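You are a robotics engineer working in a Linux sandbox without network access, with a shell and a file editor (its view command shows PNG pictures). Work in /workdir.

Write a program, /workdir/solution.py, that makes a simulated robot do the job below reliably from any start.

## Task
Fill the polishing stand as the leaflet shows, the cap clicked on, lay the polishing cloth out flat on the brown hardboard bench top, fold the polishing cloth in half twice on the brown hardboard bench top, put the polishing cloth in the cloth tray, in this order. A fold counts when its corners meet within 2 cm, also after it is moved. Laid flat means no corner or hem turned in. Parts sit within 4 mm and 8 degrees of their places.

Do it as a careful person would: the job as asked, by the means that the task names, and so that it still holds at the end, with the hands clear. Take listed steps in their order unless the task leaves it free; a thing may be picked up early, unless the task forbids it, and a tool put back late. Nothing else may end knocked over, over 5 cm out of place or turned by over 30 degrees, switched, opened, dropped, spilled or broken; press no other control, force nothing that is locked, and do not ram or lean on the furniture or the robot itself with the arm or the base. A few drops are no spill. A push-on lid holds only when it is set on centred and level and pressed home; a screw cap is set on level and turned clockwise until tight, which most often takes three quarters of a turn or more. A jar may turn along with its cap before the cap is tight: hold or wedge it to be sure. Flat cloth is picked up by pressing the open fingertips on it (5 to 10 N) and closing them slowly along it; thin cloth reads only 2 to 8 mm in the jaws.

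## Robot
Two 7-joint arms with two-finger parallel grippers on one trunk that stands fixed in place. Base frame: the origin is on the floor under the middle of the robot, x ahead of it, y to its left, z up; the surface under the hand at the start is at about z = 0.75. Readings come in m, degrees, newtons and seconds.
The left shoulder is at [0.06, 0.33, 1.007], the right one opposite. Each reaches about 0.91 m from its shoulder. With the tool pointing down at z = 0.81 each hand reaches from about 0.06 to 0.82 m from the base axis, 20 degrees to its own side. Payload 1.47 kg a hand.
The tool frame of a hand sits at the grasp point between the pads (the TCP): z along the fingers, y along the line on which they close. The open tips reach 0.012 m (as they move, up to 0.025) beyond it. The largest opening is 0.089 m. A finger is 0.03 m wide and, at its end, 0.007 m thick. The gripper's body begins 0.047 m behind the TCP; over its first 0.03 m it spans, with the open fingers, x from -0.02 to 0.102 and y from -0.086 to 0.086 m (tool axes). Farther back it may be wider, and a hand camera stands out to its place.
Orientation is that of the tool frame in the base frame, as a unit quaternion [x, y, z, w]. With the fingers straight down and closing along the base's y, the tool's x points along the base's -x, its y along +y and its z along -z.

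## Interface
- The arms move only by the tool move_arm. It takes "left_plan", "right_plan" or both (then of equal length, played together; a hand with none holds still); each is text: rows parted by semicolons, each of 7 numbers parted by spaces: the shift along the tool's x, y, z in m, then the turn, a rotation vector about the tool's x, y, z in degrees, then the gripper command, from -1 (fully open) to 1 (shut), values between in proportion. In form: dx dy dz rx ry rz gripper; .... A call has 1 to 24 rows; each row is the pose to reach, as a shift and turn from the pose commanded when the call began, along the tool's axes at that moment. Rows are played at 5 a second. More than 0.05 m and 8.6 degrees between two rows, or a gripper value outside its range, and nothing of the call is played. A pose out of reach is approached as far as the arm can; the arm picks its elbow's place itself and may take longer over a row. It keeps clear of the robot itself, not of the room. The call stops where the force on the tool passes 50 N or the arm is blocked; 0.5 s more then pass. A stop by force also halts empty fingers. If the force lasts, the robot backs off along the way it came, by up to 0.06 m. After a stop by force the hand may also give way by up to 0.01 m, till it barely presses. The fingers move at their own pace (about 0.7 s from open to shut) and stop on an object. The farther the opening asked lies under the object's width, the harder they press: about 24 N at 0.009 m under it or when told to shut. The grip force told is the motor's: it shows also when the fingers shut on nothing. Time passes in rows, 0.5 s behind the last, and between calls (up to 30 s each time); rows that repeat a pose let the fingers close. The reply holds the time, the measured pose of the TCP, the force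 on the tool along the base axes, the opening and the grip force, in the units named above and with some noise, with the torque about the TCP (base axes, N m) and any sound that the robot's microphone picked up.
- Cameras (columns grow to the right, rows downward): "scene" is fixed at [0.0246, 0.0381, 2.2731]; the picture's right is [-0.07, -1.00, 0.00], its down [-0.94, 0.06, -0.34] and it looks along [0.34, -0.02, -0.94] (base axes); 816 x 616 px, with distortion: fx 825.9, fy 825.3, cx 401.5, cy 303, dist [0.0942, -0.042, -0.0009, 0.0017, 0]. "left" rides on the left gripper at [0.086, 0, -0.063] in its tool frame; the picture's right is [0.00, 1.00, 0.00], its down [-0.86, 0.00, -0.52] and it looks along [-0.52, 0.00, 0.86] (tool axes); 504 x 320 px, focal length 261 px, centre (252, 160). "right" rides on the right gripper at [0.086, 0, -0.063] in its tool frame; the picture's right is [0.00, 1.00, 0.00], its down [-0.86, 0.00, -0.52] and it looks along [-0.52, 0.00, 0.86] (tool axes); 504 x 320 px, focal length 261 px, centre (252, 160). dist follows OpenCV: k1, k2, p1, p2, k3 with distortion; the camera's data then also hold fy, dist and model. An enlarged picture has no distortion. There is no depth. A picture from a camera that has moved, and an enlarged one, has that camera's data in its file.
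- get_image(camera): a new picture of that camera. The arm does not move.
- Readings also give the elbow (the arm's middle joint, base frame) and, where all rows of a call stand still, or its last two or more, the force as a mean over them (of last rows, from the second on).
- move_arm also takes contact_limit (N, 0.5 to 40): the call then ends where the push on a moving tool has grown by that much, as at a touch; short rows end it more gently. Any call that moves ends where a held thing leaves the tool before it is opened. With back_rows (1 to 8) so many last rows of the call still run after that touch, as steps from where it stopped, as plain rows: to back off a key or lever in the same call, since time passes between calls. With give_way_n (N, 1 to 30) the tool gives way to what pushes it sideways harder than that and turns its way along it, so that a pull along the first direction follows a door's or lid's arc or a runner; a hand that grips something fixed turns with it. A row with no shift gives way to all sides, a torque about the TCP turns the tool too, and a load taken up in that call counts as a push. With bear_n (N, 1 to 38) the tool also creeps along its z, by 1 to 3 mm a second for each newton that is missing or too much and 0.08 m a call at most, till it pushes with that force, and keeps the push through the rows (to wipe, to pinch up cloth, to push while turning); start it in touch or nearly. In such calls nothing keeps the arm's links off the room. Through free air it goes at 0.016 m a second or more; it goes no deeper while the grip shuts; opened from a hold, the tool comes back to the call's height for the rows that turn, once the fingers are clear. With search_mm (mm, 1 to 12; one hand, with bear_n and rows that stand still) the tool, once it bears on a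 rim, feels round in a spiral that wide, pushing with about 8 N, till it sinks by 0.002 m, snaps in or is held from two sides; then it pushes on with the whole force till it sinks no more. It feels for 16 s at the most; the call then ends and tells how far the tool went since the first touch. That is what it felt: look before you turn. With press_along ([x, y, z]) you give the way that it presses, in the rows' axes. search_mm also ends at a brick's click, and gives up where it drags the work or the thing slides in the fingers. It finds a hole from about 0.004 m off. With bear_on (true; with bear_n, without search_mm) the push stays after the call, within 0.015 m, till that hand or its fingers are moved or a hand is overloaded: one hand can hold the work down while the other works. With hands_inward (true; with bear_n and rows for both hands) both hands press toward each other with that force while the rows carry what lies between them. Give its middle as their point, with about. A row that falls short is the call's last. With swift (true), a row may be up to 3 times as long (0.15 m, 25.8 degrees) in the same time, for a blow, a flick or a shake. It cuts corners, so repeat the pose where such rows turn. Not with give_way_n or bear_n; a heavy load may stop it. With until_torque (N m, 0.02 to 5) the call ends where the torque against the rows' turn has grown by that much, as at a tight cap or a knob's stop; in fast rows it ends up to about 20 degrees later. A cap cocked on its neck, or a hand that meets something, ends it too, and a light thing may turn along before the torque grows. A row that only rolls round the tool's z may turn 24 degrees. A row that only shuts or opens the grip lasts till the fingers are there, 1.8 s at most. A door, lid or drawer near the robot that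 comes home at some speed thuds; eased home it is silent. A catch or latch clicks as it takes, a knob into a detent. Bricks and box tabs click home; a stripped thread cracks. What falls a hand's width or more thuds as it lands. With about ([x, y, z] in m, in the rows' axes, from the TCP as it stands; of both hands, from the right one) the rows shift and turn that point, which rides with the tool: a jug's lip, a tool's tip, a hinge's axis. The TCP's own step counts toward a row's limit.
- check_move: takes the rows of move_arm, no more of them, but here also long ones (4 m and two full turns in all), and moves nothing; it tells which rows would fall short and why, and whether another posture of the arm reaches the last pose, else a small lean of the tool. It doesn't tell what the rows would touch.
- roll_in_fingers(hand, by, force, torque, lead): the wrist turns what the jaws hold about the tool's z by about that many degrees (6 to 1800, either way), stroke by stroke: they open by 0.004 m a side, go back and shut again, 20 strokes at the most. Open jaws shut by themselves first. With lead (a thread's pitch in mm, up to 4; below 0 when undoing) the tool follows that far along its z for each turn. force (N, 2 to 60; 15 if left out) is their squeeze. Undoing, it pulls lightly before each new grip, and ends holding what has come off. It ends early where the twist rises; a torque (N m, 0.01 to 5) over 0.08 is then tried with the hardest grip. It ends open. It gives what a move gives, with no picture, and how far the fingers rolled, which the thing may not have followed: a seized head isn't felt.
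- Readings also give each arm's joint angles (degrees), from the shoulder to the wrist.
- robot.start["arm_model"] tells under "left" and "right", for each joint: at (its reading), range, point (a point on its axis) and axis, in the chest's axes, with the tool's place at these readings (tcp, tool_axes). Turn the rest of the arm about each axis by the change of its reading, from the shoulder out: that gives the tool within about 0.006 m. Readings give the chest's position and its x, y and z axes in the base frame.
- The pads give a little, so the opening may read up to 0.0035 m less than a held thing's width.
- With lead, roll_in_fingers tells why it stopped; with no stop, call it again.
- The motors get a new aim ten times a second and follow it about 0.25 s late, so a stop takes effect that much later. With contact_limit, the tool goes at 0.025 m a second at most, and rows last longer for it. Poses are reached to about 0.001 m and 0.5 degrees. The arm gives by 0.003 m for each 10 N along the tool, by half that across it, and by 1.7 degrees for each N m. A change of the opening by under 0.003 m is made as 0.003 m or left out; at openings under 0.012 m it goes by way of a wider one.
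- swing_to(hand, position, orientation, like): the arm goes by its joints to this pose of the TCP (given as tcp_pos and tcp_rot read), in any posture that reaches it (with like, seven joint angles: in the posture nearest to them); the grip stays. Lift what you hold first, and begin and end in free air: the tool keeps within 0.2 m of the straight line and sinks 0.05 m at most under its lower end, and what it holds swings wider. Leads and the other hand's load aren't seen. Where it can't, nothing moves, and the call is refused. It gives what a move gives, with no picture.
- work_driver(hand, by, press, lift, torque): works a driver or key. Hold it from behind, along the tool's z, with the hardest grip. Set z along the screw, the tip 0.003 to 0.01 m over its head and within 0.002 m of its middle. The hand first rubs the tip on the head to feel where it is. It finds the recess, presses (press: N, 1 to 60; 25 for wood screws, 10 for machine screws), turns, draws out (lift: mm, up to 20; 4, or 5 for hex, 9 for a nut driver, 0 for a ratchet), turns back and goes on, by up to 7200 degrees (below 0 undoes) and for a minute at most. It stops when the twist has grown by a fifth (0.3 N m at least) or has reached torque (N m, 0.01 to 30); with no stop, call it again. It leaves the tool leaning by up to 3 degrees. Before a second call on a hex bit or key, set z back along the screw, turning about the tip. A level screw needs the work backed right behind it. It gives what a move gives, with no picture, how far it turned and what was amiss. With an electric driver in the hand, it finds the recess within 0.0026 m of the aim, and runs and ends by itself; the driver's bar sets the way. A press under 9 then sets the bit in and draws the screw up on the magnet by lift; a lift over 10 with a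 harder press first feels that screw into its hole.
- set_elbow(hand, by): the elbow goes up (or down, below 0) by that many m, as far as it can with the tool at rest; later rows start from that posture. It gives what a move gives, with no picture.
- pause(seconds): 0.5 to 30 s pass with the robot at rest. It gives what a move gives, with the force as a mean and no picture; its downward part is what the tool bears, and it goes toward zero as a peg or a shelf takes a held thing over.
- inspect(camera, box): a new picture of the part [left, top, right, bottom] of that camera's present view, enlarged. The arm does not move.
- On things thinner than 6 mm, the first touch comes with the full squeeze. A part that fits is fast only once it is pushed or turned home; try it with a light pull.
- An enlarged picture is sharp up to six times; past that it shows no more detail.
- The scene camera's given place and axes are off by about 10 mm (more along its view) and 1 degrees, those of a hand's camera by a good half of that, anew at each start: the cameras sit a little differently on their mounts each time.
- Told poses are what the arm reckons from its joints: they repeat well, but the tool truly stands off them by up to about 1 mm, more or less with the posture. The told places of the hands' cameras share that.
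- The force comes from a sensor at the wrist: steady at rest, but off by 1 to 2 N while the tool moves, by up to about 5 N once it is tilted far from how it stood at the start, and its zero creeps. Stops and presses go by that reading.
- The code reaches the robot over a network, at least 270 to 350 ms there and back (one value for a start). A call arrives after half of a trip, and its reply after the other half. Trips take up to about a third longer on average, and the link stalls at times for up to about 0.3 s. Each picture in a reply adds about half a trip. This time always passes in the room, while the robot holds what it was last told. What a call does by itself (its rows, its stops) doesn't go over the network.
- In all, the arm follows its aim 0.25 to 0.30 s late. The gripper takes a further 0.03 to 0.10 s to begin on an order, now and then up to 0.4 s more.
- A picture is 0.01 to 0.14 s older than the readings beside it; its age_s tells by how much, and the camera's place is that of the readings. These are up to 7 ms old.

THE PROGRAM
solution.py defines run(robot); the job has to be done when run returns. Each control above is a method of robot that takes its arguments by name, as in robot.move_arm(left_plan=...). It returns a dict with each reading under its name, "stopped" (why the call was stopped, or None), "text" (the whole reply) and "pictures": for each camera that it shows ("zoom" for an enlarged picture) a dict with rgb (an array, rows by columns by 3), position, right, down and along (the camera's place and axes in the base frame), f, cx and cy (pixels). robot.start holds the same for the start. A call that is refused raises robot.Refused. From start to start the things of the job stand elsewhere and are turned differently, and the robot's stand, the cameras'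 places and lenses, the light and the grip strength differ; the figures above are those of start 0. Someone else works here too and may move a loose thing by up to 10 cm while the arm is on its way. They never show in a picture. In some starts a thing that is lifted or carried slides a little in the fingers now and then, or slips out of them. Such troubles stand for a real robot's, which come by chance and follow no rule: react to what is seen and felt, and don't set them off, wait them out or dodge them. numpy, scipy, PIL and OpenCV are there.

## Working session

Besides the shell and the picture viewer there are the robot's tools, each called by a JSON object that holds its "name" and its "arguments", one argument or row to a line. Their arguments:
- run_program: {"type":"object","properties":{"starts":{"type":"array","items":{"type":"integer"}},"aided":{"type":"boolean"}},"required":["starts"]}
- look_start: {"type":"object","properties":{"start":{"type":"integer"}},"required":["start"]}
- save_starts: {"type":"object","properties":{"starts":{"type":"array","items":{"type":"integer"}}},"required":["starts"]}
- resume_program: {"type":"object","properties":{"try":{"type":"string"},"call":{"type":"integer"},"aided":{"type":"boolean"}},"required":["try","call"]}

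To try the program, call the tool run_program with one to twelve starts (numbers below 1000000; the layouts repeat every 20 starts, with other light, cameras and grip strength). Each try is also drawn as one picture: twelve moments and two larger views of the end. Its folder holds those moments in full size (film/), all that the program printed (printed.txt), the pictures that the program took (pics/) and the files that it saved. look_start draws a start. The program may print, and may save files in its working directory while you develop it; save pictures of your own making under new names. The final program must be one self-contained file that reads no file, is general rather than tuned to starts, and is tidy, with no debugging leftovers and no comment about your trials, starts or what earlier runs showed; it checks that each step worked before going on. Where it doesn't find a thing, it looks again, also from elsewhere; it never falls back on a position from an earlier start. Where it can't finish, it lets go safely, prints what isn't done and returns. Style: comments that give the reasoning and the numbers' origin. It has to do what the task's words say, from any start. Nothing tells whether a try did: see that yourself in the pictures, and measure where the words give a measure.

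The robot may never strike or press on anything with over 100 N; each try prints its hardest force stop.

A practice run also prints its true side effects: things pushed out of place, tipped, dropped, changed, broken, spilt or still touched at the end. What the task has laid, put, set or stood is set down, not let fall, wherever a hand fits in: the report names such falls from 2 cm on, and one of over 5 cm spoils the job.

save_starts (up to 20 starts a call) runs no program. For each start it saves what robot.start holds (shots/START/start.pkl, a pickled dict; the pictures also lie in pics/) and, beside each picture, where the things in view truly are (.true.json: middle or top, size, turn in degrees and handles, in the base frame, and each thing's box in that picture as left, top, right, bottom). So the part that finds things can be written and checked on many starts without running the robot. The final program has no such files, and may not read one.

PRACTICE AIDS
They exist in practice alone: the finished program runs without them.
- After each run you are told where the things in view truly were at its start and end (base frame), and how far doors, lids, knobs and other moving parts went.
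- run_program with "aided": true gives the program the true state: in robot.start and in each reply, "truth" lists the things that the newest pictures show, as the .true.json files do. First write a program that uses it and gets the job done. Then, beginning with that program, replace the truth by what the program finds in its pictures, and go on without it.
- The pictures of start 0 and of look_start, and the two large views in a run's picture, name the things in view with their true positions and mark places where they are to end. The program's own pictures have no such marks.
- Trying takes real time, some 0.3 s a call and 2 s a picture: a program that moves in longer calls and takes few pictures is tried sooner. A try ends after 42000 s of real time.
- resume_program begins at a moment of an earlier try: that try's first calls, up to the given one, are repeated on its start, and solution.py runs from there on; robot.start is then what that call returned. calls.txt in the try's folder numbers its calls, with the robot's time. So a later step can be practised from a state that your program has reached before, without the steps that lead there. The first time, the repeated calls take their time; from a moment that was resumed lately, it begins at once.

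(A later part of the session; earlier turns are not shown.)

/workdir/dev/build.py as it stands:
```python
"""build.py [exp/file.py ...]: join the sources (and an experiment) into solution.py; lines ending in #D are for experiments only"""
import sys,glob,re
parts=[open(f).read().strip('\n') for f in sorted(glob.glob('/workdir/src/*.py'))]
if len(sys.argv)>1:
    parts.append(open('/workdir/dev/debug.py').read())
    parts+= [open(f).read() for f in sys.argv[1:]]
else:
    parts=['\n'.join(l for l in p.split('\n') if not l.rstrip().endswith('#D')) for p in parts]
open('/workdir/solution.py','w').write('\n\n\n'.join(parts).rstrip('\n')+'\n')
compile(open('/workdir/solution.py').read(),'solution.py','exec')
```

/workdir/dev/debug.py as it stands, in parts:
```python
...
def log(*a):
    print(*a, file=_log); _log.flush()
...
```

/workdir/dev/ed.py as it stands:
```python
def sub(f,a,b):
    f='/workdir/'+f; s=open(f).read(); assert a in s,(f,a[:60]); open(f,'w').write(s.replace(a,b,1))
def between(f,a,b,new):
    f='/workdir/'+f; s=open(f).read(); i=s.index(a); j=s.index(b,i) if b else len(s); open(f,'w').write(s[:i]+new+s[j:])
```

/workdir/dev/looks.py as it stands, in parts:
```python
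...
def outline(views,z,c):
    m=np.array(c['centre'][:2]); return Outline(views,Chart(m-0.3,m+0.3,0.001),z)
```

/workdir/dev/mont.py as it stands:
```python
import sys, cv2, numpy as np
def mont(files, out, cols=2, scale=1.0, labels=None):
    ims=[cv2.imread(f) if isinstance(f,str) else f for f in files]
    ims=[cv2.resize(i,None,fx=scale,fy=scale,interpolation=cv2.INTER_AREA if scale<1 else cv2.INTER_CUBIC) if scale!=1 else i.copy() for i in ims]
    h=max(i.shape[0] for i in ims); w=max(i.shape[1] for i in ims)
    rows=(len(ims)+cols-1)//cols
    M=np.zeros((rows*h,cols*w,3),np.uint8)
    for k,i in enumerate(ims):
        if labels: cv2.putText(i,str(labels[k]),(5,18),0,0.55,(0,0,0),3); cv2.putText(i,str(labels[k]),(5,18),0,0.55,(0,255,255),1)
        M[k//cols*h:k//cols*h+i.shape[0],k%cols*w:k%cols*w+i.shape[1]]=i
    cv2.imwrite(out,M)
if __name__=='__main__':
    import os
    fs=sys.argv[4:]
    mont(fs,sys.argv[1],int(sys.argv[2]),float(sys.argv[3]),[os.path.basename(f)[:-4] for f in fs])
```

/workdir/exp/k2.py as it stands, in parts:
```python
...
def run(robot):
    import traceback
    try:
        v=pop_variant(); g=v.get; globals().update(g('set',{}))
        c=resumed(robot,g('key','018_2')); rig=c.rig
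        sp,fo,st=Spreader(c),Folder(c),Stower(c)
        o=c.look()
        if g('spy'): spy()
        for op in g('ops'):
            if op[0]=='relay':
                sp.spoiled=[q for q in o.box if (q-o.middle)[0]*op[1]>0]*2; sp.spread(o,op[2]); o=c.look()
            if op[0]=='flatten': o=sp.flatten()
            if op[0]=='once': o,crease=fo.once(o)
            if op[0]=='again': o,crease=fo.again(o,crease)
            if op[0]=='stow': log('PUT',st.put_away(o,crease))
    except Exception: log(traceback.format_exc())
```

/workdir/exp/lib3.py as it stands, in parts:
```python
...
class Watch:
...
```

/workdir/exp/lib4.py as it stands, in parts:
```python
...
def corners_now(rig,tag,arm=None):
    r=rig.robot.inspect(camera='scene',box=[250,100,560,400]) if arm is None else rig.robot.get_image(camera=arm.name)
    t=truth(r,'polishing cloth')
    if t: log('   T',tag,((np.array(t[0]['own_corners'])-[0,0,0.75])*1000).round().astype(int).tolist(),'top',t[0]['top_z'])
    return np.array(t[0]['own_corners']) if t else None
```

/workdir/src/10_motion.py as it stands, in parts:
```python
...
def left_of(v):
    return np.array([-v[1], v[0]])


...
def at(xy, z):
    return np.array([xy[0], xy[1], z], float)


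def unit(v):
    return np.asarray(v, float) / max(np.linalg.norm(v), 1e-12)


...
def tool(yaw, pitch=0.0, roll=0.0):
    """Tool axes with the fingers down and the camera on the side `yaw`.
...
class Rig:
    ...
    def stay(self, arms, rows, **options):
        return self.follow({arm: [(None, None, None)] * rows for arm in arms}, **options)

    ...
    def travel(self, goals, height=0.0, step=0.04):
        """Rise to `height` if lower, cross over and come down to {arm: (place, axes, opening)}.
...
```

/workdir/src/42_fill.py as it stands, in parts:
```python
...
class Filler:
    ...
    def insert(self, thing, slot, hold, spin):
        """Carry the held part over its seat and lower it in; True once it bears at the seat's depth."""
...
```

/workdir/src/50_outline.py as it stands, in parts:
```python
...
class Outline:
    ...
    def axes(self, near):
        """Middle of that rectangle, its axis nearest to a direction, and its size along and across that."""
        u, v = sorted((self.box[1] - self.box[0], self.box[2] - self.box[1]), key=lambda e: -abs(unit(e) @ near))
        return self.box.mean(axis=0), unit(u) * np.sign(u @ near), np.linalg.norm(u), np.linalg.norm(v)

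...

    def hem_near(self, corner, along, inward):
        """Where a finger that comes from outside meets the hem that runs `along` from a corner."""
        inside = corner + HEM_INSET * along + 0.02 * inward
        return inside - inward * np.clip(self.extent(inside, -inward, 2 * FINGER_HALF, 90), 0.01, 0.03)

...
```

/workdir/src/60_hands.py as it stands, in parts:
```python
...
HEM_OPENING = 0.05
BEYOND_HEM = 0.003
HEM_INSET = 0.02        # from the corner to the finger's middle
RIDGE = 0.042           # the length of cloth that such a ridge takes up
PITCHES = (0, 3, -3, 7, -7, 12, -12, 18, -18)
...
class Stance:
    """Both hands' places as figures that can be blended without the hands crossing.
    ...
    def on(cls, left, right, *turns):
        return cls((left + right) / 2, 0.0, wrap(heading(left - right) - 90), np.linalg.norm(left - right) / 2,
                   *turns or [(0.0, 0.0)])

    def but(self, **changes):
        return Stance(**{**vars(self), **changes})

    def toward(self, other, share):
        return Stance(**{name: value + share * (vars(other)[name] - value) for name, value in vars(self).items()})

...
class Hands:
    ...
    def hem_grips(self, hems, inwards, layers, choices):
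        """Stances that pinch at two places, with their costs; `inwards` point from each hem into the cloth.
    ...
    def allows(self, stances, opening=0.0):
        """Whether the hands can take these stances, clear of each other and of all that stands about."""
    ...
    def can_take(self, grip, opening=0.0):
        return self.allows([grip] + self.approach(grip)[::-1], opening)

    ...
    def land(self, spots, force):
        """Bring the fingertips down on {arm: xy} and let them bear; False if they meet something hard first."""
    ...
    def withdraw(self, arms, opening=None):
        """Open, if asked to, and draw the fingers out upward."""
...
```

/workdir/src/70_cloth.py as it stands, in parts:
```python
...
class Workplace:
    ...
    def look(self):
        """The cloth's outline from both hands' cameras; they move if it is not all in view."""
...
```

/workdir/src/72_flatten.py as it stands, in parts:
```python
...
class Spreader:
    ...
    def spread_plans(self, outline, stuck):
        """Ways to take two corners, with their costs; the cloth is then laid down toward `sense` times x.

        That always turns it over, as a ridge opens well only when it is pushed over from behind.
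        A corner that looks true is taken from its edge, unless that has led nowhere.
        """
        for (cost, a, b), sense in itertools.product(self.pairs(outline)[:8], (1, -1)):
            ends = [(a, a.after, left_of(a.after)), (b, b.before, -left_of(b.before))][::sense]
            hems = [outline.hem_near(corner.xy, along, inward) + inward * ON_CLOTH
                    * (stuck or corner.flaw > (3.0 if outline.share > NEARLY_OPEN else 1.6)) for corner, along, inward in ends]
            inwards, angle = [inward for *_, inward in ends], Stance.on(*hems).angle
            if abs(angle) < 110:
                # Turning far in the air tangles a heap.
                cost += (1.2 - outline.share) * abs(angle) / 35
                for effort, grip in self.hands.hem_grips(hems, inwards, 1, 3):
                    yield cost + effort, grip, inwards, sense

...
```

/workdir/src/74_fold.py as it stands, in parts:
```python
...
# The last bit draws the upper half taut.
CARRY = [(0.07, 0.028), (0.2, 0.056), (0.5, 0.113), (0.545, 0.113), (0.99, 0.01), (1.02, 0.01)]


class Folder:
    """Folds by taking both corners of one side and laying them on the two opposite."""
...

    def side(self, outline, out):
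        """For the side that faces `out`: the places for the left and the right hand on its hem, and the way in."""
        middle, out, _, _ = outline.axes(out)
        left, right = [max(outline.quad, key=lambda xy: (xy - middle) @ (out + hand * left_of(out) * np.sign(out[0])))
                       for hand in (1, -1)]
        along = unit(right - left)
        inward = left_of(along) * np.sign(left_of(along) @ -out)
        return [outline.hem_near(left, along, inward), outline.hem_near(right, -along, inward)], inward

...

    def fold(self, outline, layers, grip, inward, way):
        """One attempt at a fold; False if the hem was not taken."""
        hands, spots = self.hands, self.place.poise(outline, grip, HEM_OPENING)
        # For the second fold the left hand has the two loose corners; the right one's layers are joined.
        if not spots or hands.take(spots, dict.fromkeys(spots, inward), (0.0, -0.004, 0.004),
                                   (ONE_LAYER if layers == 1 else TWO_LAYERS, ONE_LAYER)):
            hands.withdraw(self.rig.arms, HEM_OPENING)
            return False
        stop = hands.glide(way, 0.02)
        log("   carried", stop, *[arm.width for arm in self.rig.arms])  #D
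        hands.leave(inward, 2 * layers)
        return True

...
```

```bash
cd /workdir; for r in 049 050; do cut -c1-170 runs/${r}_*/log.txt | grep -vE "^tray|^   T |differs"; done; python3 dev/mont.py /tmp/m.png 6 0.65 runs/050_*/z_*.png; python3 dev/mont.py /tmp/m2.png 6 0.6 runs/049_*/top_*.png runs/050_*/top_*.png
```

```text
cut: 'runs/049_*/log.txt': No such file or directory
cut: 'runs/050_*/log.txt': No such file or directory
[ WARN:0@0.008] global loadsave.cpp:275 findDecoder imread_('runs/050_*/z_*.png'): can't open/read file: check file path/integrity
Traceback (most recent call last):
  File "/workdir/dev/mont.py", line 15, in <module>
    mont(fs,sys.argv[1],int(sys.argv[2]),float(sys.argv[3]),[os.path.basename(f)[:-4] for f in fs])
    ~~~~^^^^^^^^^^^^^^^^^^^^^^^^^^^^^^^^^^^^^^^^^^^^^^^^^^^^^^^^^^^^^^^^^^^^^^^^^^^^^^^^^^^^^^^^^^^
  File "/workdir/dev/mont.py", line 4, in mont
    ims=[cv2.resize(i,None,fx=scale,fy=scale,interpolation=cv2.INTER_AREA if scale<1 else cv2.INTER_CUBIC) if scale!=1 else i.copy() for i in ims]
         ~~~~~~~~~~^^^^^^^^^^^^^^^^^^^^^^^^^^^^^^^^^^^^^^^^^^^^^^^^^^^^^^^^^^^^^^^^^^^^^^^^^^^^^^^^^^^^^^^
cv2.error: OpenCV(4.12.0) /io/opencv/modules/imgproc/src/resize.cpp:4208: error: (-215:Assertion failed) !ssize.empty() in function 'resize'

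[ WARN:0@0.007] global loadsave.cpp:275 findDecoder imread_('runs/049_*/top_*.png'): can't open/read file: check file path/integrity
[ WARN:0@0.007] global loadsave.cpp:275 findDecoder imread_('runs/050_*/top_*.png'): can't open/read file: check file path/integrity
Traceback (most recent call last):
  File "/workdir/dev/mont.py", line 15, in <module>
    mont(fs,sys.argv[1],int(sys.argv[2]),float(sys.argv[3]),[os.path.basename(f)[:-4] for f in fs])
    ~~~~^^^^^^^^^^^^^^^^^^^^^^^^^^^^^^^^^^^^^^^^^^^^^^^^^^^^^^^^^^^^^^^^^^^^^^^^^^^^^^^^^^^^^^^^^^^
  File "/workdir/dev/mont.py", line 4, in mont
    ims=[cv2.resize(i,None,fx=scale,fy=scale,interpolation=cv2.INTER_AREA if scale<1 else cv2.INTER_CUBIC) if scale!=1 else i.copy() for i in ims]
         ~~~~~~~~~~^^^^^^^^^^^^^^^^^^^^^^^^^^^^^^^^^^^^^^^^^^^^^^^^^^^^^^^^^^^^^^^^^^^^^^^^^^^^^^^^^^^^^^^
cv2.error: OpenCV(4.12.0) /io/opencv/modules/imgproc/src/resize.cpp:4208: error: (-215:Assertion failed) !ssize.empty() in function 'resize'
```

```bash
cd /workdir; wc -l runs/048_start2/calls.txt runs/018_start2/calls.txt; head -n 3 runs/048_start2/calls.txt | cut -c1-150; sed -n 265,270p runs/048_start2/calls.txt | cut -c1-120; sed -n 265,269p runs/018_start2/calls.txt | cut -c1-120
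```

```text
  329 runs/048_start2/calls.txt
  603 runs/018_start2/calls.txt
  932 total
1 3.8 s swing_to
2 6.7 s swing_to
3 8.1 s move_arm
265 575.9 s move_arm
266 576.3 s get_image
267 576.8 s get_image
268 578.5 s move_arm
269 578.9 s get_image
270 579.4 s get_image
265 575.9 s move_arm
266 576.3 s get_image
267 576.8 s get_image
268 582.1 s move_arm
269 582.5 s get_image
```

{"name": "resume_program", "arguments": {
  "try": "048_start2",
  "call": 267,
  "aided": true
}}

```text
start 2: the program ran to its end; ended at 677 s after 54 calls; force stops 0; side effects: none; picture: runs/049_start2/film.png
truly, at the start (base frame, m): compound bar middle [0.384, 0.306, 0.78], turned 156.0 degrees; compound bar middle [0.293, 0.133, 0.78], turned -13.0 degrees; compound bar middle [0.417, 0.435, 0.78], turned -173.0 degrees; compound bar middle [0.439, 0.339, 0.78], turned 47.0 degrees; felt wheel middle [0.284, 0.351, 0.76], turned 2.0 degrees; felt wheel middle [0.262, 0.441, 0.76], turned 70.0 degrees; felt wheel middle [0.357, 0.238, 0.76], turned 174.0 degrees; felt wheel middle [0.421, 0.231, 0.76], turned 72.0 degrees; alloy polish middle [0.274, 0.597, 0.795], turned 76.0 degrees; polish cap middle [0.362, 0.391, 0.758], turned -22.0 degrees; polishing cloth middle [0.411, 0.026, 0.769], its own corners [[0.511, 0.065, 0.751], [0.498, -0.041, 0.751], [0.397, -0.094, 0.751], [0.267, 0.09, 0.751]], 34% lying open; brown hardboard bench top top [0.6, 0.06, 0.75], turned -90.0 degrees; polish tray top [0.493, -0.309, 0.754], turned -114.0 degrees; cloth tray middle [0.493, -0.309, 0.765], turned -114.0 degrees; polishing stand middle [0.535, 0.395, 0.769], turned -90.0 degrees; leaflet middle [0.741, 0.331, 0.883], turned -96.0 degrees
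truly, at the end (base frame, m): compound bar middle [0.572, 0.489, 0.788], turned 178.0 degrees; compound bar middle [0.571, 0.446, 0.788], turned 179.0 degrees; compound bar middle [0.57, 0.404, 0.788], turned -92.0 degrees; compound bar middle [0.569, 0.363, 0.788], turned 179.0 degrees; felt wheel middle [0.505, 0.482, 0.768], turned 10.0 degrees; felt wheel middle [0.5, 0.319, 0.768], turned 88.0 degrees; felt wheel middle [0.505, 0.428, 0.768], turned -173.0 degrees; felt wheel middle [0.503, 0.374, 0.768], turned 127.0 degrees; alloy polish middle [0.565, 0.313, 0.803], turned -35.0 degrees; polish cap middle [0.565, 0.313, 0.844], turned -35.0 degrees; polishing cloth middle [0.423, 0.03, 0.754], its own corners [[0.281, 0.104, 0.751], [0.565, 0.099, 0.751], [0.568, 0.105, 0.753], [0.302, 0.091, 0.753]], 47% lying open; brown hardboard bench top top [0.6, 0.06, 0.75], turned -90.0 degrees; polish tray top [0.493, -0.309, 0.754], turned -114.0 degrees; cloth tray middle [0.493, -0.309, 0.765], turned -114.0 degrees; polishing stand middle [0.538, 0.399, 0.769], turned -92.0 degrees
```

{"name": "resume_program", "arguments": {
  "try": "048_start2",
  "call": 267,
  "aided": true
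}}

```text
start 2: the program ran to its end; ended at 734 s after 85 calls; force stops 0; side effects: none; picture: runs/050_start2/film.png
truly, at the start (base frame, m): compound bar middle [0.384, 0.306, 0.78], turned 156.0 degrees; compound bar middle [0.293, 0.133, 0.78], turned -13.0 degrees; compound bar middle [0.417, 0.435, 0.78], turned -173.0 degrees; compound bar middle [0.439, 0.339, 0.78], turned 47.0 degrees; felt wheel middle [0.284, 0.351, 0.76], turned 2.0 degrees; felt wheel middle [0.262, 0.441, 0.76], turned 70.0 degrees; felt wheel middle [0.357, 0.238, 0.76], turned 174.0 degrees; felt wheel middle [0.421, 0.231, 0.76], turned 72.0 degrees; alloy polish middle [0.274, 0.597, 0.795], turned 76.0 degrees; polish cap middle [0.362, 0.391, 0.758], turned -22.0 degrees; polishing cloth middle [0.411, 0.026, 0.769], its own corners [[0.511, 0.065, 0.751], [0.498, -0.041, 0.751], [0.397, -0.094, 0.751], [0.267, 0.09, 0.751]], 34% lying open; brown hardboard bench top top [0.6, 0.06, 0.75], turned -90.0 degrees; polish tray top [0.493, -0.309, 0.754], turned -114.0 degrees; cloth tray middle [0.493, -0.309, 0.765], turned -114.0 degrees; polishing stand middle [0.535, 0.395, 0.769], turned -90.0 degrees; leaflet middle [0.741, 0.331, 0.883], turned -96.0 degrees
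truly, at the end (base frame, m): compound bar middle [0.572, 0.489, 0.788], turned 178.0 degrees; compound bar middle [0.571, 0.446, 0.788], turned 179.0 degrees; compound bar middle [0.57, 0.404, 0.788], turned -92.0 degrees; compound bar middle [0.569, 0.363, 0.788], turned 179.0 degrees; felt wheel middle [0.505, 0.482, 0.768], turned 10.0 degrees; felt wheel middle [0.5, 0.319, 0.768], turned 88.0 degrees; felt wheel middle [0.505, 0.428, 0.768], turned -173.0 degrees; felt wheel middle [0.503, 0.374, 0.768], turned 127.0 degrees; alloy polish middle [0.565, 0.313, 0.803], turned -35.0 degrees; polish cap middle [0.565, 0.313, 0.844], turned -35.0 degrees; polishing cloth middle [0.441, 0.064, 0.751], its own corners [[0.6, 0.223, 0.751], [0.596, -0.091, 0.751], [0.281, -0.09, 0.751], [0.287, 0.214, 0.755]], 100% lying open; brown hardboard bench top top [0.6, 0.06, 0.75], turned -90.0 degrees; polish tray top [0.493, -0.309, 0.754], turned -114.0 degrees; cloth tray middle [0.493, -0.309, 0.765], turned -114.0 degrees; polishing stand middle [0.538, 0.399, 0.769], turned -92.0 degrees
```

```bash
cd /workdir; for r in 049 050; do cut -c1-170 runs/${r}_*/log.txt | grep -vE "^tray|^   T |differs"; done; python3 dev/mont.py /tmp/m.png 6 0.65 runs/050_*/z_*.png; python3 dev/mont.py /tmp/m2.png 6 0.6 runs/049_*/top_*.png runs/050_*/top_*.png
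```

```text
VARIANT ops=[('once',),('again',),('stow',)],set=dict(HEM_INSET=0.010),spy=1
LOOK heap t=578 n=3 r=12 area 1.011 sides 309 313 310 317 diag 434 449 box 322 318 wav 6 whole True flat True flaws 1.4 1.2 0.8 1.3
  TRUE open 0.99 top 7 sides 310 312 307 316 diag 448 432 at [[154, 166, 1], [161, -144, 1], [-150, -163, 1], [-161, 144, 1]]
  fold sense 1 angle 2 [-87.9467  92.0533] [0. 0.] [0.2723 0.1857] [ 0.2828 -0.1033]
   landed l h 0.4 F 11 r h 0.7 F 10
   pinch l w 2.9 r w 3.6
   carried None 0.0023 0.0029
LOOK fold t=610 n=20 r=12 area 0.517 sides 310 159 313 160 diag 352 348 box 162 323 wav 8 whole True flat False flaws 1.0 0.9 1.1 0.8
  TRUE open 0.52 top 13 sides 308 7 310 15 diag 311 307 at [[81, 156, 1], [75, -152, 1], [81, -155, 3], [70, 155, 11]]
  GAPS fold half True quarter False [  7.  15. 307. 308. 310. 311.]
   swivelled left 90 [0. 0.] None [1.9 2.5 5.9]
LOOK swivel t=635 n=30 r=13 area 0.513 sides 316 158 309 160 diag 348 353 box 322 164 wav 7 whole True flat False flaws 1.0 0.9 1.5 2.1
  TRUE open 0.51 top 14 sides 304 7 306 15 diag 306 304 at [[-151, 83, 1], [153, 72, 1], [155, 78, 3], [-151, 72, 11]]
  GAPS swivel half True quarter False [  7.  15. 304. 304. 306. 306.]
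  fold sense 1 angle -3 [ 88.9207 -91.0793] [0. 0.] [0.2769 0.1017] [ 0.2705 -0.0382]
   landed l h 1.4 F 10 r h 1.4 F 13
   pinch l w 2.0 r w 6.8
   landed l h 1.4 F 10
   pinch l w 1.6
   landed l h 1.7 F 10
   pinch l w 1.6
LOOK fold t=676 n=54 r=15 area 0.462 sides 155 284 158 288 diag 329 322 box 291 162 wav 8 whole True flat False flaws 1.4 1.1 1.0 1.3
  TRUE open 0.47 top 27 sides 284 7 266 25 diag 287 263 at [[-145, 76, 1], [139, 71, 1], [142, 77, 3], [-124, 63, 3]]
  GAPS fold half False quarter False [  7.  25. 263. 266. 284. 287.]
Traceback (most recent call last):
  File "solution.py", line 2984, in run
    if op[0]=='again': o,crease=fo.again(o,crease)
                       ^^^^^^^^
TypeError: cannot unpack non-iterable NoneType object

VARIANT ops=[('relay',1,False),('relay',-1,False),('relay',1,False),('relay',-1,False)],set=dict(HEM_INSET=0.010),spy=1
LOOK heap t=578 n=3 r=0 area 1.014 sides 309 312 310 317 diag 434 449 box 322 318 wav 6 whole True flat True flaws 1.4 1.3 0.4 1.2
  TRUE open 0.99 top 7 sides 310 312 307 316 diag 448 432 at [[154, 166, 1], [161, -144, 1], [-150, -163, 1], [-161, 144, 1]]
  spread sense 1 angle 2 stuck 0 edge 1 [-90.      94.3406] [0. 0.] [0.2727 0.1849] [ 0.2826 -0.1025] deep [12, 11]
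   landed l h 0.5 F 11 r h 0.8 F 11
   pinch l w 2.9 r w 2.3
   taut at 294 pull 1.0 w 2.9 2.3
   laid None 0.0029 0.0023
LOOK spread t=616 n=23 r=1 area 1.028 sides 312 315 312 319 diag 450 439 box 324 319 wav 4 whole True flat True flaws 1.4 1.0 1.1 1.4
  TRUE open 1.0 top 9 sides 310 314 309 315 diag 448 434 at [[-158, 159, 1], [-155, -151, 1], [159, -158, 1], [157, 151, 9]]
  spread sense -1 angle 0 stuck 0 edge 0 [-91.3047  90.    ] [0. 0.] [0.5677 0.2007] [ 0.5687 -0.0913] deep [11, 11]
   landed l h 0.3 F 8 r h 0.8 F 6
   pinch l w 3.6 r w 5.6
   taut at 294 pull -0.3 w 2.0 2.3
   laid None 0.002 0.0023
LOOK spread t=656 n=44 r=2 area 1.020 sides 315 313 314 308 diag 449 435 box 321 318 wav 5 whole True flat True flaws 1.3 1.4 1.1 1.3
  TRUE open 1.0 top 9 sides 313 313 307 315 diag 446 437 at [[160, 158, 1], [153, -155, 1], [-160, -152, 5], [-155, 155, 1]]
  spread sense 1 angle -2 stuck 0 edge 1 [-92.1161  87.445 ] [0. 0.] [0.3105 0.2037] [ 0.3025 -0.0847] deep [12, 10]
   landed l h 0.6 F 10 r h 0.8 F 10
   pinch l w 6.5 r w 2.0
   taut at 293 pull 0.8 w 2.3 2.0
   laid None 0.0023 0.002
LOOK spread t=694 n=64 r=4 area 1.020 sides 314 310 317 314 diag 439 449 box 321 319 wav 6 whole True flat True flaws 1.5 1.7 1.1 1.3
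  TRUE open 1.0 top 12 sides 313 313 306 314 diag 446 435 at [[-144, 171, 1], [-165, -141, 1], [147, -167, 1], [168, 138, 12]]
  spread sense -1 angle -5 stuck 0 edge 0 [-97.3031  85.6551] [0. 0.] [0.5709 0.1969] [ 0.5476 -0.093 ] deep [10, 11]
   landed l h 0.1 F 8 r h 0.4 F 8
   pinch l w 2.0 r w 6.8
   taut at 295 pull -0.2 w 2.0 2.3
   laid None 0.002 0.0023
LOOK spread t=732 n=85 r=5 area 1.023 sides 314 315 316 308 diag 449 437 box 320 319 wav 6 whole True flat True flaws 1.1 1.4 1.5 1.2
  TRUE open 1.0 top 8 sides 314 315 304 313 diag 447 434 at [[159, 159, 1], [155, -155, 1], [-160, -154, 1], [-154, 150, 5]]
```

```bash
cd /workdir; grep "^   T" runs/049_*/log.txt | cut -c1-150; python3 dev/mont.py /tmp/m.png 4 0.9 runs/049_*/z_*.png
```

```text
   T pinchl [[566, 215, 1], [572, -95, 1], [309, -111, 2], [298, 191, 2]] top 0.772
   T pinchr [[566, 215, 1], [572, -95, 1], [309, -111, 2], [299, 191, 2]] top 0.772
   T overl [[577, 214, 1], [571, -94, 1], [536, -96, 8], [529, 212, 6]] top 0.777
   T overr [[577, 214, 1], [571, -94, 1], [536, -96, 8], [529, 212, 6]] top 0.777
   T leftl [[577, 214, 1], [571, -94, 1], [577, -97, 3], [566, 213, 11]] top 0.763
   T leftr [[577, 214, 1], [571, -94, 1], [577, -97, 3], [566, 213, 10]] top 0.763
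   T pinchl [[300, 102, 1], [565, 99, 1], [568, 105, 3], [301, 76, 16]] top 0.784
   T pinchr [[300, 102, 1], [565, 99, 1], [568, 105, 3], [301, 76, 16]] top 0.784
   T pinchl [[293, 101, 0], [565, 99, 1], [568, 105, 3], [299, 80, 2]] top 0.776
   T pinchr [[293, 101, 0], [565, 99, 1], [568, 105, 3], [299, 80, 2]] top 0.776
   T pinchl [[303, 102, 0], [565, 99, 1], [568, 105, 3], [306, 74, 3]] top 0.775
   T pinchr [[303, 102, 0], [565, 99, 1], [568, 105, 3], [306, 74, 3]] top 0.775
```

View /tmp/m.png

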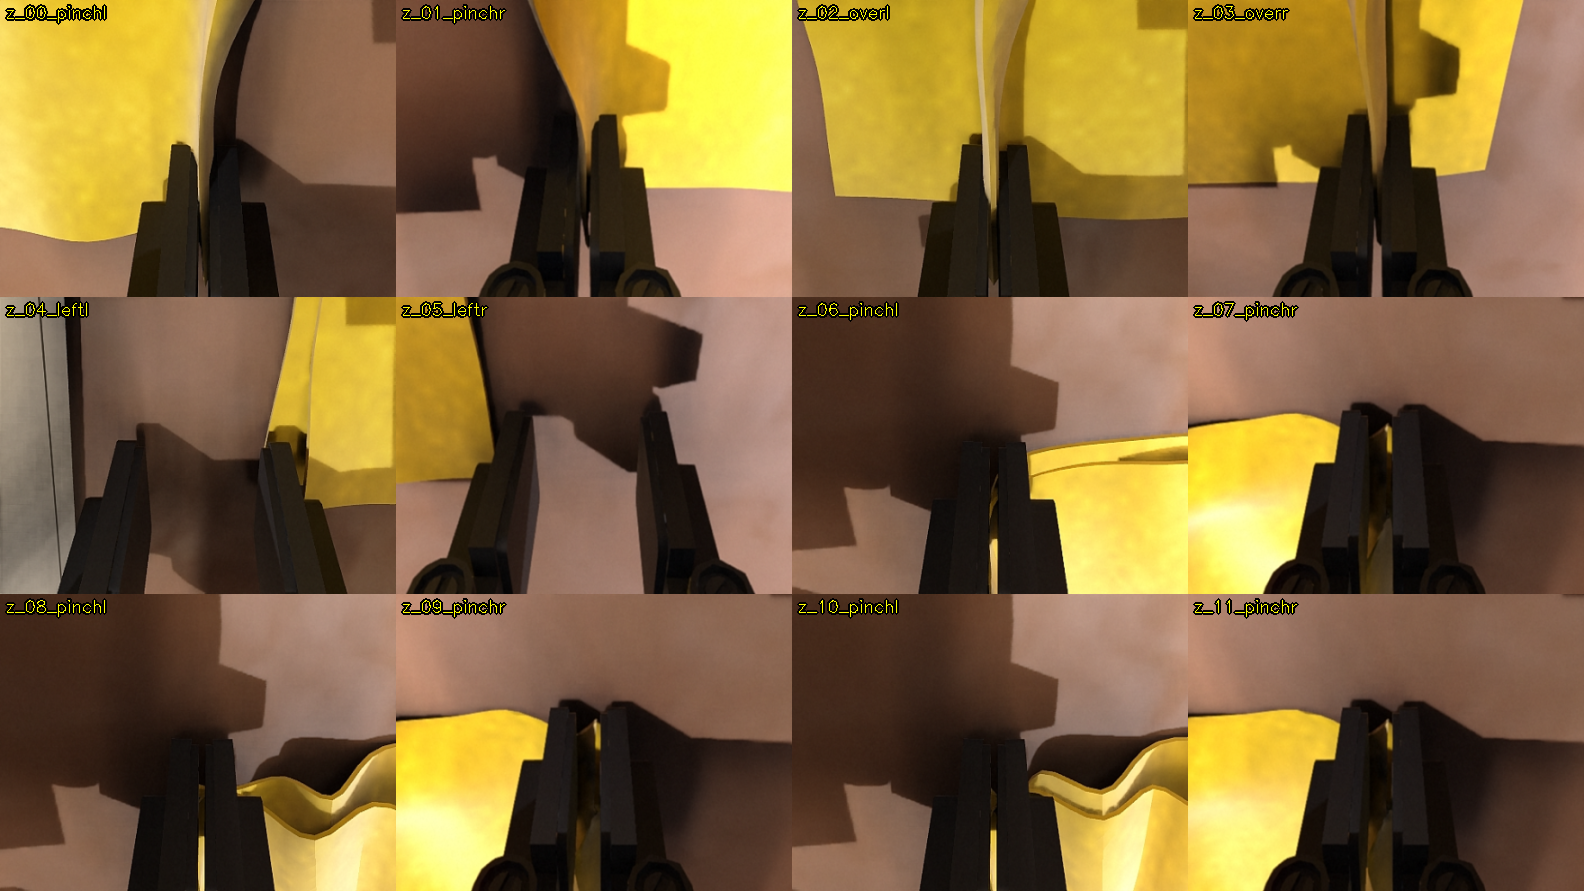

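```bash
cd /workdir; for d in runs/039_* runs/018_*; do echo -n "$(basename $d): "; grep "TRUE open" $d/log.txt | awk '$3>=0.99 && $7>304 && $8>304 && $9>304 && $10>304 {printf "%s/%s(%s %s %s %s) ",$12,$13,$7,$8,$9,$10}' | cut -c1-130; echo; done | grep "/"
```

```text
039_start12: 441/444(315 313 313 312) 
039_start13: 450/428(314 310 308 310) 
039_start15: 438/437(311 308 310 309) 440/438(309 312 313 308) 
039_start16: 446/437(310 316 309 313) 
039_start17: 443/437(311 309 311 313) 
039_start18: 443/435(306 311 313 311) 
039_start19: 437/441(308 310 313 310) 
018_start1: 442/435(309 309 310 313) 
018_start10: 446/435(307 314 317 307) 444/430(315 308 308 305) 
018_start11: 442/435(305 311 312 313) 
018_start2: 448/432(310 312 307 316) 
018_start3: 443/437(313 314 311 307) 443/438(312 314 310 309) 
018_start5: 439/437(305 312 310 312) 
018_start8: 439/441(317 309 307 312) 441/433(312 307 310 306) 
018_start9: 439/433(312 311 305 305) 
```

```bash
cd /workdir; python3 - <<'E'
import sys; sys.path.insert(0,'dev')
from ed import *
sub('src/50_outline.py','def hem_near(self, corner, along, inward):','def hem_near(self, corner, along, inward, inset):')
sub('src/50_outline.py','corner + HEM_INSET * along','corner + inset * along')
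sub('src/60_hands.py',"HEM_INSET = 0.02        # from the corner to the finger's middle","HEM_INSET = 0.01        # from the corner to the finger's middle; a corner that sticks out would be creased")
sub('src/72_flatten.py','outline.hem_near(corner.xy, along, inward) + inward','outline.hem_near(corner.xy, along, inward, HEM_INSET) + inward')
f='src/74_fold.py'
between(f,'    def side(self','    def fold(self','''    def side(self, outline, out, layers):
        """For the side that faces `out`: the places for the left and the right hand on its hem, and the way in."""
        middle, out, _, _ = outline.axes(out)
        left, right = [max(outline.quad, key=lambda xy: (xy - middle) @ (out + hand * left_of(out) * np.sign(out[0])))
                       for hand in (1, -1)]
        along = unit(right - left)
        inward = left_of(along) * np.sign(left_of(along) @ -out)
        return np.array([outline.hem_near(left, along, inward, HEM_INSET if layers == 1 else PAIR_INSET),
                         outline.hem_near(right, -along, inward, HEM_INSET)]), inward

    def plan(self, outline, layers, senses):
        """The grip, the way into the cloth and the stances that carry the hem over; None if there is no room for that."""
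        for sense in senses:
            (hems, inward), (goals, back) = self.side(outline, -sense * X, layers), self.side(outline, sense * X, layers)
            # Cloth does not shear: if it lies a little skew, each corner can only go to its mirror image.
            across = unit(unit((goals - hems).sum(axis=0)) + unit(inward - back))
            ends = hems + np.outer(((goals + hems).mean(axis=0) - 2 * hems) @ across - RIDGE + PAST[layers], across)
            grips = sorted(self.hands.hem_grips(hems, [inward] * 2, layers, len(PITCHES)), key=lambda entry: entry[0])
            for _, grip in grips[:60]:
                held = grip.but(middle=grip.middle + inward * HEM_OPENING / 2)
                last = Stance.on(*ends, grip.yaws, grip.pitches)
                last = last.but(yaws=grip.yaws + last.angle - grip.angle)
                way = [held.toward(last, share).but(height=height) for share, height in CARRY]
                if self.hands.can_take(grip, HEM_OPENING) and self.hands.allows(way + [held.toward(last, 1.2)]):
                    log("  fold sense %d angle %.0f" % (sense, grip.angle), grip.yaws, grip.pitches, *grip.spots, "ends", *ends)  #D
                    return grip, inward, way
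        log("  no way to fold")  #D
        return None

''')
sub(f,'''(1.02, 0.01)]
''','''(1.02, 0.01)]
PAIR_INSET = 0.016      # of two corners that lie on each other, one may be a few millimetres further in
PAST = {1: 0.0, 2: 0.0}
''')
sub('exp/k2.py',"            if op[0]=='stow'","""            if op[0]=='pat':
                h=c.hands; C=Watch.C; top=[q for q in C if q[2]>0.7555]
                for q in top:
                    a=rig.left if q[1]>o.middle[1] else rig.right; xy=q[:2]+op[2]*unit(o.middle-q[:2]); yaw=-90 if a is rig.left else 90
                    rig.travel({a:(at(xy,c.z+0.07),tool(yaw),0.0)},c.z+0.14); h.land({a:xy},op[1]); rig.stay([a],op[3],bear_n=op[1]); corners_now(rig,'pressed',a); h.withdraw([a])
                o=c.look()
            if op[0]=='stow'""")
E
python3 dev/build.py exp/lib3.py exp/lib4.py exp/k2.py
cat > dev/queue.txt <<'E'
ops=[('once',),('again',),('stow',)],spy=1
ops=[('once',),('pat',5,0.008,3),('pat',25,0.015,15),('again',),('stow',)]
E
cat > dev/lg.sh <<'E'
for r in "$@"; do cut -c1-170 /workdir/runs/${r}_*/log.txt | grep -vE "^tray|^   T |differs|^LOOK heap|landed"; done
E
chmod +x dev/lg.sh
```

```text
(no output)
```

{"name": "resume_program", "arguments": {
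  "try": "048_start2",
  "call": 267,
  "aided": true
}}

```text
start 2: the program ran to its end; ended at 741 s after 82 calls; force stops 0; side effects: none; picture: runs/051_start2/film.png
truly, at the start (base frame, m): compound bar middle [0.384, 0.306, 0.78], turned 156.0 degrees; compound bar middle [0.293, 0.133, 0.78], turned -13.0 degrees; compound bar middle [0.417, 0.435, 0.78], turned -173.0 degrees; compound bar middle [0.439, 0.339, 0.78], turned 47.0 degrees; felt wheel middle [0.284, 0.351, 0.76], turned 2.0 degrees; felt wheel middle [0.262, 0.441, 0.76], turned 70.0 degrees; felt wheel middle [0.357, 0.238, 0.76], turned 174.0 degrees; felt wheel middle [0.421, 0.231, 0.76], turned 72.0 degrees; alloy polish middle [0.274, 0.597, 0.795], turned 76.0 degrees; polish cap middle [0.362, 0.391, 0.758], turned -22.0 degrees; polishing cloth middle [0.411, 0.026, 0.769], its own corners [[0.511, 0.065, 0.751], [0.498, -0.041, 0.751], [0.397, -0.094, 0.751], [0.267, 0.09, 0.751]], 34% lying open; brown hardboard bench top top [0.6, 0.06, 0.75], turned -90.0 degrees; polish tray top [0.493, -0.309, 0.754], turned -114.0 degrees; cloth tray middle [0.493, -0.309, 0.765], turned -114.0 degrees; polishing stand middle [0.535, 0.395, 0.769], turned -90.0 degrees; leaflet middle [0.741, 0.331, 0.883], turned -96.0 degrees
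truly, at the end (base frame, m): compound bar middle [0.572, 0.489, 0.788], turned 178.0 degrees; compound bar middle [0.571, 0.446, 0.788], turned 179.0 degrees; compound bar middle [0.57, 0.404, 0.788], turned -92.0 degrees; compound bar middle [0.569, 0.363, 0.788], turned 179.0 degrees; felt wheel middle [0.505, 0.482, 0.768], turned 10.0 degrees; felt wheel middle [0.5, 0.319, 0.768], turned 88.0 degrees; felt wheel middle [0.505, 0.428, 0.768], turned -173.0 degrees; felt wheel middle [0.503, 0.374, 0.768], turned 127.0 degrees; alloy polish middle [0.565, 0.313, 0.803], turned -35.0 degrees; polish cap middle [0.565, 0.313, 0.844], turned -35.0 degrees; polishing cloth middle [0.482, -0.298, 0.758], its own corners [[0.426, -0.226, 0.761], [0.437, -0.197, 0.755], [0.435, -0.19, 0.756], [0.433, -0.226, 0.759]], 30% lying open; brown hardboard bench top top [0.6, 0.06, 0.75], turned -90.0 degrees; polish tray top [0.493, -0.309, 0.754], turned -114.0 degrees; cloth tray middle [0.493, -0.309, 0.765], turned -114.0 degrees; polishing stand middle [0.538, 0.399, 0.769], turned -92.0 degrees; leaflet middle [0.741, 0.331, 0.883], turned -96.0 degrees
```

{"name": "resume_program", "arguments": {
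  "try": "048_start2",
  "call": 267,
  "aided": true
}}

```text
start 2: the program ran to its end; ended at 772 s after 86 calls; force stops 0; side effects: none; picture: runs/052_start2/film.png
truly, at the start (base frame, m): compound bar middle [0.384, 0.306, 0.78], turned 156.0 degrees; compound bar middle [0.293, 0.133, 0.78], turned -13.0 degrees; compound bar middle [0.417, 0.435, 0.78], turned -173.0 degrees; compound bar middle [0.439, 0.339, 0.78], turned 47.0 degrees; felt wheel middle [0.284, 0.351, 0.76], turned 2.0 degrees; felt wheel middle [0.262, 0.441, 0.76], turned 70.0 degrees; felt wheel middle [0.357, 0.238, 0.76], turned 174.0 degrees; felt wheel middle [0.421, 0.231, 0.76], turned 72.0 degrees; alloy polish middle [0.274, 0.597, 0.795], turned 76.0 degrees; polish cap middle [0.362, 0.391, 0.758], turned -22.0 degrees; polishing cloth middle [0.411, 0.026, 0.769], its own corners [[0.511, 0.065, 0.751], [0.498, -0.041, 0.751], [0.397, -0.094, 0.751], [0.267, 0.09, 0.751]], 34% lying open; brown hardboard bench top top [0.6, 0.06, 0.75], turned -90.0 degrees; polish tray top [0.493, -0.309, 0.754], turned -114.0 degrees; cloth tray middle [0.493, -0.309, 0.765], turned -114.0 degrees; polishing stand middle [0.535, 0.395, 0.769], turned -90.0 degrees; leaflet middle [0.741, 0.331, 0.883], turned -96.0 degrees
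truly, at the end (base frame, m): compound bar middle [0.572, 0.489, 0.788], turned 178.0 degrees; compound bar middle [0.571, 0.446, 0.788], turned 179.0 degrees; compound bar middle [0.57, 0.404, 0.788], turned -92.0 degrees; compound bar middle [0.569, 0.363, 0.788], turned 179.0 degrees; felt wheel middle [0.505, 0.482, 0.768], turned 10.0 degrees; felt wheel middle [0.5, 0.319, 0.768], turned 88.0 degrees; felt wheel middle [0.505, 0.428, 0.768], turned -173.0 degrees; felt wheel middle [0.503, 0.374, 0.768], turned 127.0 degrees; alloy polish middle [0.565, 0.313, 0.803], turned -35.0 degrees; polish cap middle [0.565, 0.313, 0.844], turned -35.0 degrees; polishing cloth middle [0.482, -0.3, 0.758], its own corners [[0.421, -0.229, 0.76], [0.439, -0.199, 0.755], [0.437, -0.192, 0.756], [0.423, -0.227, 0.758]], 29% lying open; brown hardboard bench top top [0.6, 0.06, 0.75], turned -90.0 degrees; polish tray top [0.493, -0.309, 0.754], turned -114.0 degrees; cloth tray middle [0.493, -0.309, 0.765], turned -114.0 degrees; polishing stand middle [0.538, 0.399, 0.769], turned -92.0 degrees; leaflet middle [0.741, 0.331, 0.883], turned -96.0 degrees
```

```bash
cd /workdir; dev/lg.sh 051 052; python3 dev/mont.py /tmp/m.png 6 0.62 runs/051_*/z_*.png runs/051_*/top_*.png
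```

```text
VARIANT ops=[('once',),('again',),('stow',)],spy=1
  TRUE open 0.99 top 7 sides 310 312 307 316 diag 448 432 at [[154, 166, 1], [161, -144, 1], [-150, -163, 1], [-161, 144, 1]]
  fold sense 1 angle 2 [-87.8522  92.1478] [0. 0.] [0.2723 0.1857] [ 0.2821 -0.1035] ends [0.5212 0.1974] [ 0.5381 -0.0914]
   pinch l w 5.2 r w 4.9
   carried None 0.0023 0.0023
LOOK fold t=610 n=20 r=1 area 0.515 sides 320 158 314 160 diag 354 355 box 162 321 wav 4 whole True flat False flaws 1.0 1.2 0.8 1.2
  TRUE open 0.52 top 17 sides 307 9 303 20 diag 313 297 at [[72, 162, 1], [83, -145, 1], [89, -151, 2], [66, 151, 17]]
  GAPS fold half True quarter False [  9.  20. 297. 303. 307. 313.]
   swivelled left 87 [0. 0.] None [1.7 2.9 6.1]
LOOK swivel t=634 n=30 r=2 area 0.511 sides 319 159 312 156 diag 351 355 box 319 162 wav 6 whole True flat False flaws 2.2 1.0 1.3 0.9
  TRUE open 0.51 top 16 sides 306 8 301 20 diag 312 295 at [[-155, 83, 1], [151, 71, 1], [157, 76, 2], [-144, 76, 16]]
  GAPS swivel half True quarter False [  8.  20. 295. 301. 306. 312.]
  fold sense 1 angle -2 [ 88.1627 -91.8373] [0. 0.] [0.2765 0.0933] [ 0.2717 -0.0366] ends [0.5271 0.0894] [ 0.5275 -0.0406]
   pinch l w 5.9 r w 7.6
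   carried None 0.0036 0.0076
LOOK fold t=666 n=47 r=3 area 0.261 sides 163 155 161 158 diag 226 224 box 162 164 wav 3 whole True flat False flaws 1.3 1.0 1.1 1.3
  TRUE open 0.27 top 18 sides 8 9 9 9 diag 9 5 at [[67, 82, 8], [67, 78, 1], [74, 83, 3], [70, 75, 4]]
  GAPS fold half False quarter True [5. 8. 9. 9. 9. 9.]
   swivelled left 94 [0. 0.] None [0.8 1.  6.4]
   STOP call 60 stopped in row 3 (left hand): the held thing left the tool; the commanded pose is now the measured one
LOOK swivel t=700 n=64 r=4 area 0.262 sides 160 162 157 159 diag 226 226 box 164 163 wav 3 whole True flat False flaws 1.5 1.1 0.9 1.4
  TRUE open 0.27 top 18 sides 8 8 8 8 diag 9 4 at [[-85, 60, 8], [-81, 61, 1], [-85, 68, 3], [-79, 63, 4]]
  GAPS swivel half False quarter True [4. 8. 8. 8. 8. 9.]
  scoop h -0.1 w 5.9
  trailed None 0.0056
LOOK stow t=741 n=82 r=6 area 0.290 sides 162 176 159 177 diag 239 237 box 163 180 wav 2 whole True flat False flaws 1.2 0.9 0.9 1.1
  TRUE open 0.3 top 21 sides 32 7 36 7 diag 37 30 at [[-61, 68, 11], [-50, 97, 5], [-52, 104, 6], [-54, 68, 9]]
  GAPS stow half False quarter False [ 7.  7. 30. 32. 36. 37.]
  beyond tray 0.9
PUT False
VARIANT ops=[('once',),('pat',5,0.008,3),('pat',25,0.015,15),('again',),('stow',)]
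  TRUE open 0.99 top 7 sides 310 312 307 316 diag 448 432 at [[154, 166, 1], [161, -144, 1], [-150, -163, 1], [-161, 144, 1]]
  fold sense 1 angle 2 [-87.8522  92.1478] [0. 0.] [0.2723 0.1857] [ 0.2821 -0.1035] ends [0.5212 0.1974] [ 0.5381 -0.0914]
   pinch l w 2.9 r w 2.3
   carried None 0.0029 0.0023
LOOK fold t=606 n=14 r=1 area 0.515 sides 320 158 316 160 diag 355 357 box 162 322 wav 4 whole True flat False flaws 1.3 1.2 1.0 1.4
  TRUE open 0.52 top 14 sides 308 9 308 16 diag 316 300 at [[71, 163, 1], [82, -145, 1], [87, -153, 2], [67, 154, 14]]
  GAPS fold half True quarter False [  9.  16. 300. 308. 308. 316.]
LOOK again t=625 n=23 r=1 area 0.515 sides 320 159 317 155 diag 355 355 box 162 322 wav 2 whole True flat False flaws 1.5 1.3 0.7 1.4
  TRUE open 0.52 top 12 sides 309 9 309 15 diag 317 301 at [[71, 164, 1], [82, -145, 1], [87, -153, 2], [68, 155, 12]]
  GAPS again half True quarter False [  9.  15. 301. 309. 309. 317.]
   SHORT 0.015 []
LOOK again t=647 n=33 r=2 area 0.515 sides 321 160 316 157 diag 355 357 box 162 321 wav 3 whole True flat False flaws 1.2 1.5 0.8 1.2
  TRUE open 0.52 top 10 sides 308 9 309 12 diag 316 300 at [[72, 163, 1], [82, -145, 1], [87, -153, 2], [69, 155, 10]]
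  GAPS again half True quarter False [  9.  12. 300. 308. 309. 316.]
   swivelled left 87 [0. 0.] None [2.4 2.3 6. ]
LOOK swivel t=672 n=43 r=2 area 0.512 sides 317 157 313 162 diag 353 353 box 319 163 wav 4 whole True flat False flaws 1.4 1.2 0.8 0.9
  TRUE open 0.51 top 10 sides 306 9 305 13 diag 313 298 at [[-155, 83, 1], [151, 71, 1], [158, 76, 2], [-147, 78, 10]]
  GAPS swivel half True quarter False [  9.  13. 298. 305. 306. 313.]
  fold sense 1 angle -2 [ 88.5962 -91.4038] [0. 0.] [0.278  0.0945] [ 0.2744 -0.0411] ends [0.529  0.0909] [ 0.5285 -0.0447]
   pinch l w 7.6 r w 7.6
   carried None 0.0076 0.0076
LOOK fold t=700 n=54 r=3 area 0.262 sides 158 156 161 162 diag 225 226 box 162 162 wav 5 whole True flat False flaws 1.0 1.0 1.0 1.4
  TRUE open 0.28 top 19 sides 15 9 15 5 diag 20 11 at [[63, 79, 7], [74, 71, 1], [82, 74, 2], [68, 78, 7]]
  GAPS fold half False quarter True [ 5.  9. 11. 15. 15. 20.]
   swivelled left 98 [0. 0.] None [0.8 0.7 5.4]
LOOK swivel t=732 n=69 r=4 area 0.264 sides 161 161 159 158 diag 228 225 box 165 164 wav 4 whole True flat False flaws 1.5 1.3 0.9 1.6
  TRUE open 0.27 top 21 sides 15 8 15 5 diag 20 11 at [[-87, 53, 7], [-80, 65, 1], [-84, 72, 2], [-86, 58, 7]]
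  GAPS swivel half False quarter True [ 5.  8. 11. 15. 15. 20.]
  scoop h -0.2 w 5.2
  trailed None 0.0049
LOOK stow t=772 n=86 r=6 area 0.288 sides 164 168 159 180 diag 239 236 box 166 180 wav 5 whole True flat False flaws 1.3 1.3 1.0 1.1
  TRUE open 0.29 top 24 sides 35 7 38 3 diag 41 32 at [[-65, 67, 10], [-47, 97, 5], [-49, 104, 6], [-63, 69, 8]]
  GAPS stow half False quarter False [ 3.  7. 32. 35. 38. 41.]
  beyond tray -4.5
PUT False
```

```bash
cd /workdir; python3 dev/mont.py /tmp/m.png 6 0.62 runs/051_*/z_*.png runs/051_*/top_*.png; grep "^   T" runs/051_*/log.txt | cut -c1-130 | awk 'NR%2'
```

```text
   T pinchl [[563, 216, 1], [571, -95, 1], [307, -111, 2], [297, 192, 1]] top 0.77
   T overl [[566, 216, 1], [578, -92, 1], [543, -101, 6], [525, 204, 7]] top 0.774
   T leftl [[566, 215, 1], [577, -92, 1], [583, -98, 2], [560, 204, 17]] top 0.767
   T pinchl [[301, 105, 1], [563, 97, 1], [568, 102, 2], [303, 98, 34]] top 0.784
   T overl [[531, 103, 6], [571, 100, 1], [578, 104, 4], [533, 93, 40]] top 0.79
   T leftl [[570, 105, 8], [570, 101, 1], [577, 106, 3], [573, 98, 4]] top 0.768
```

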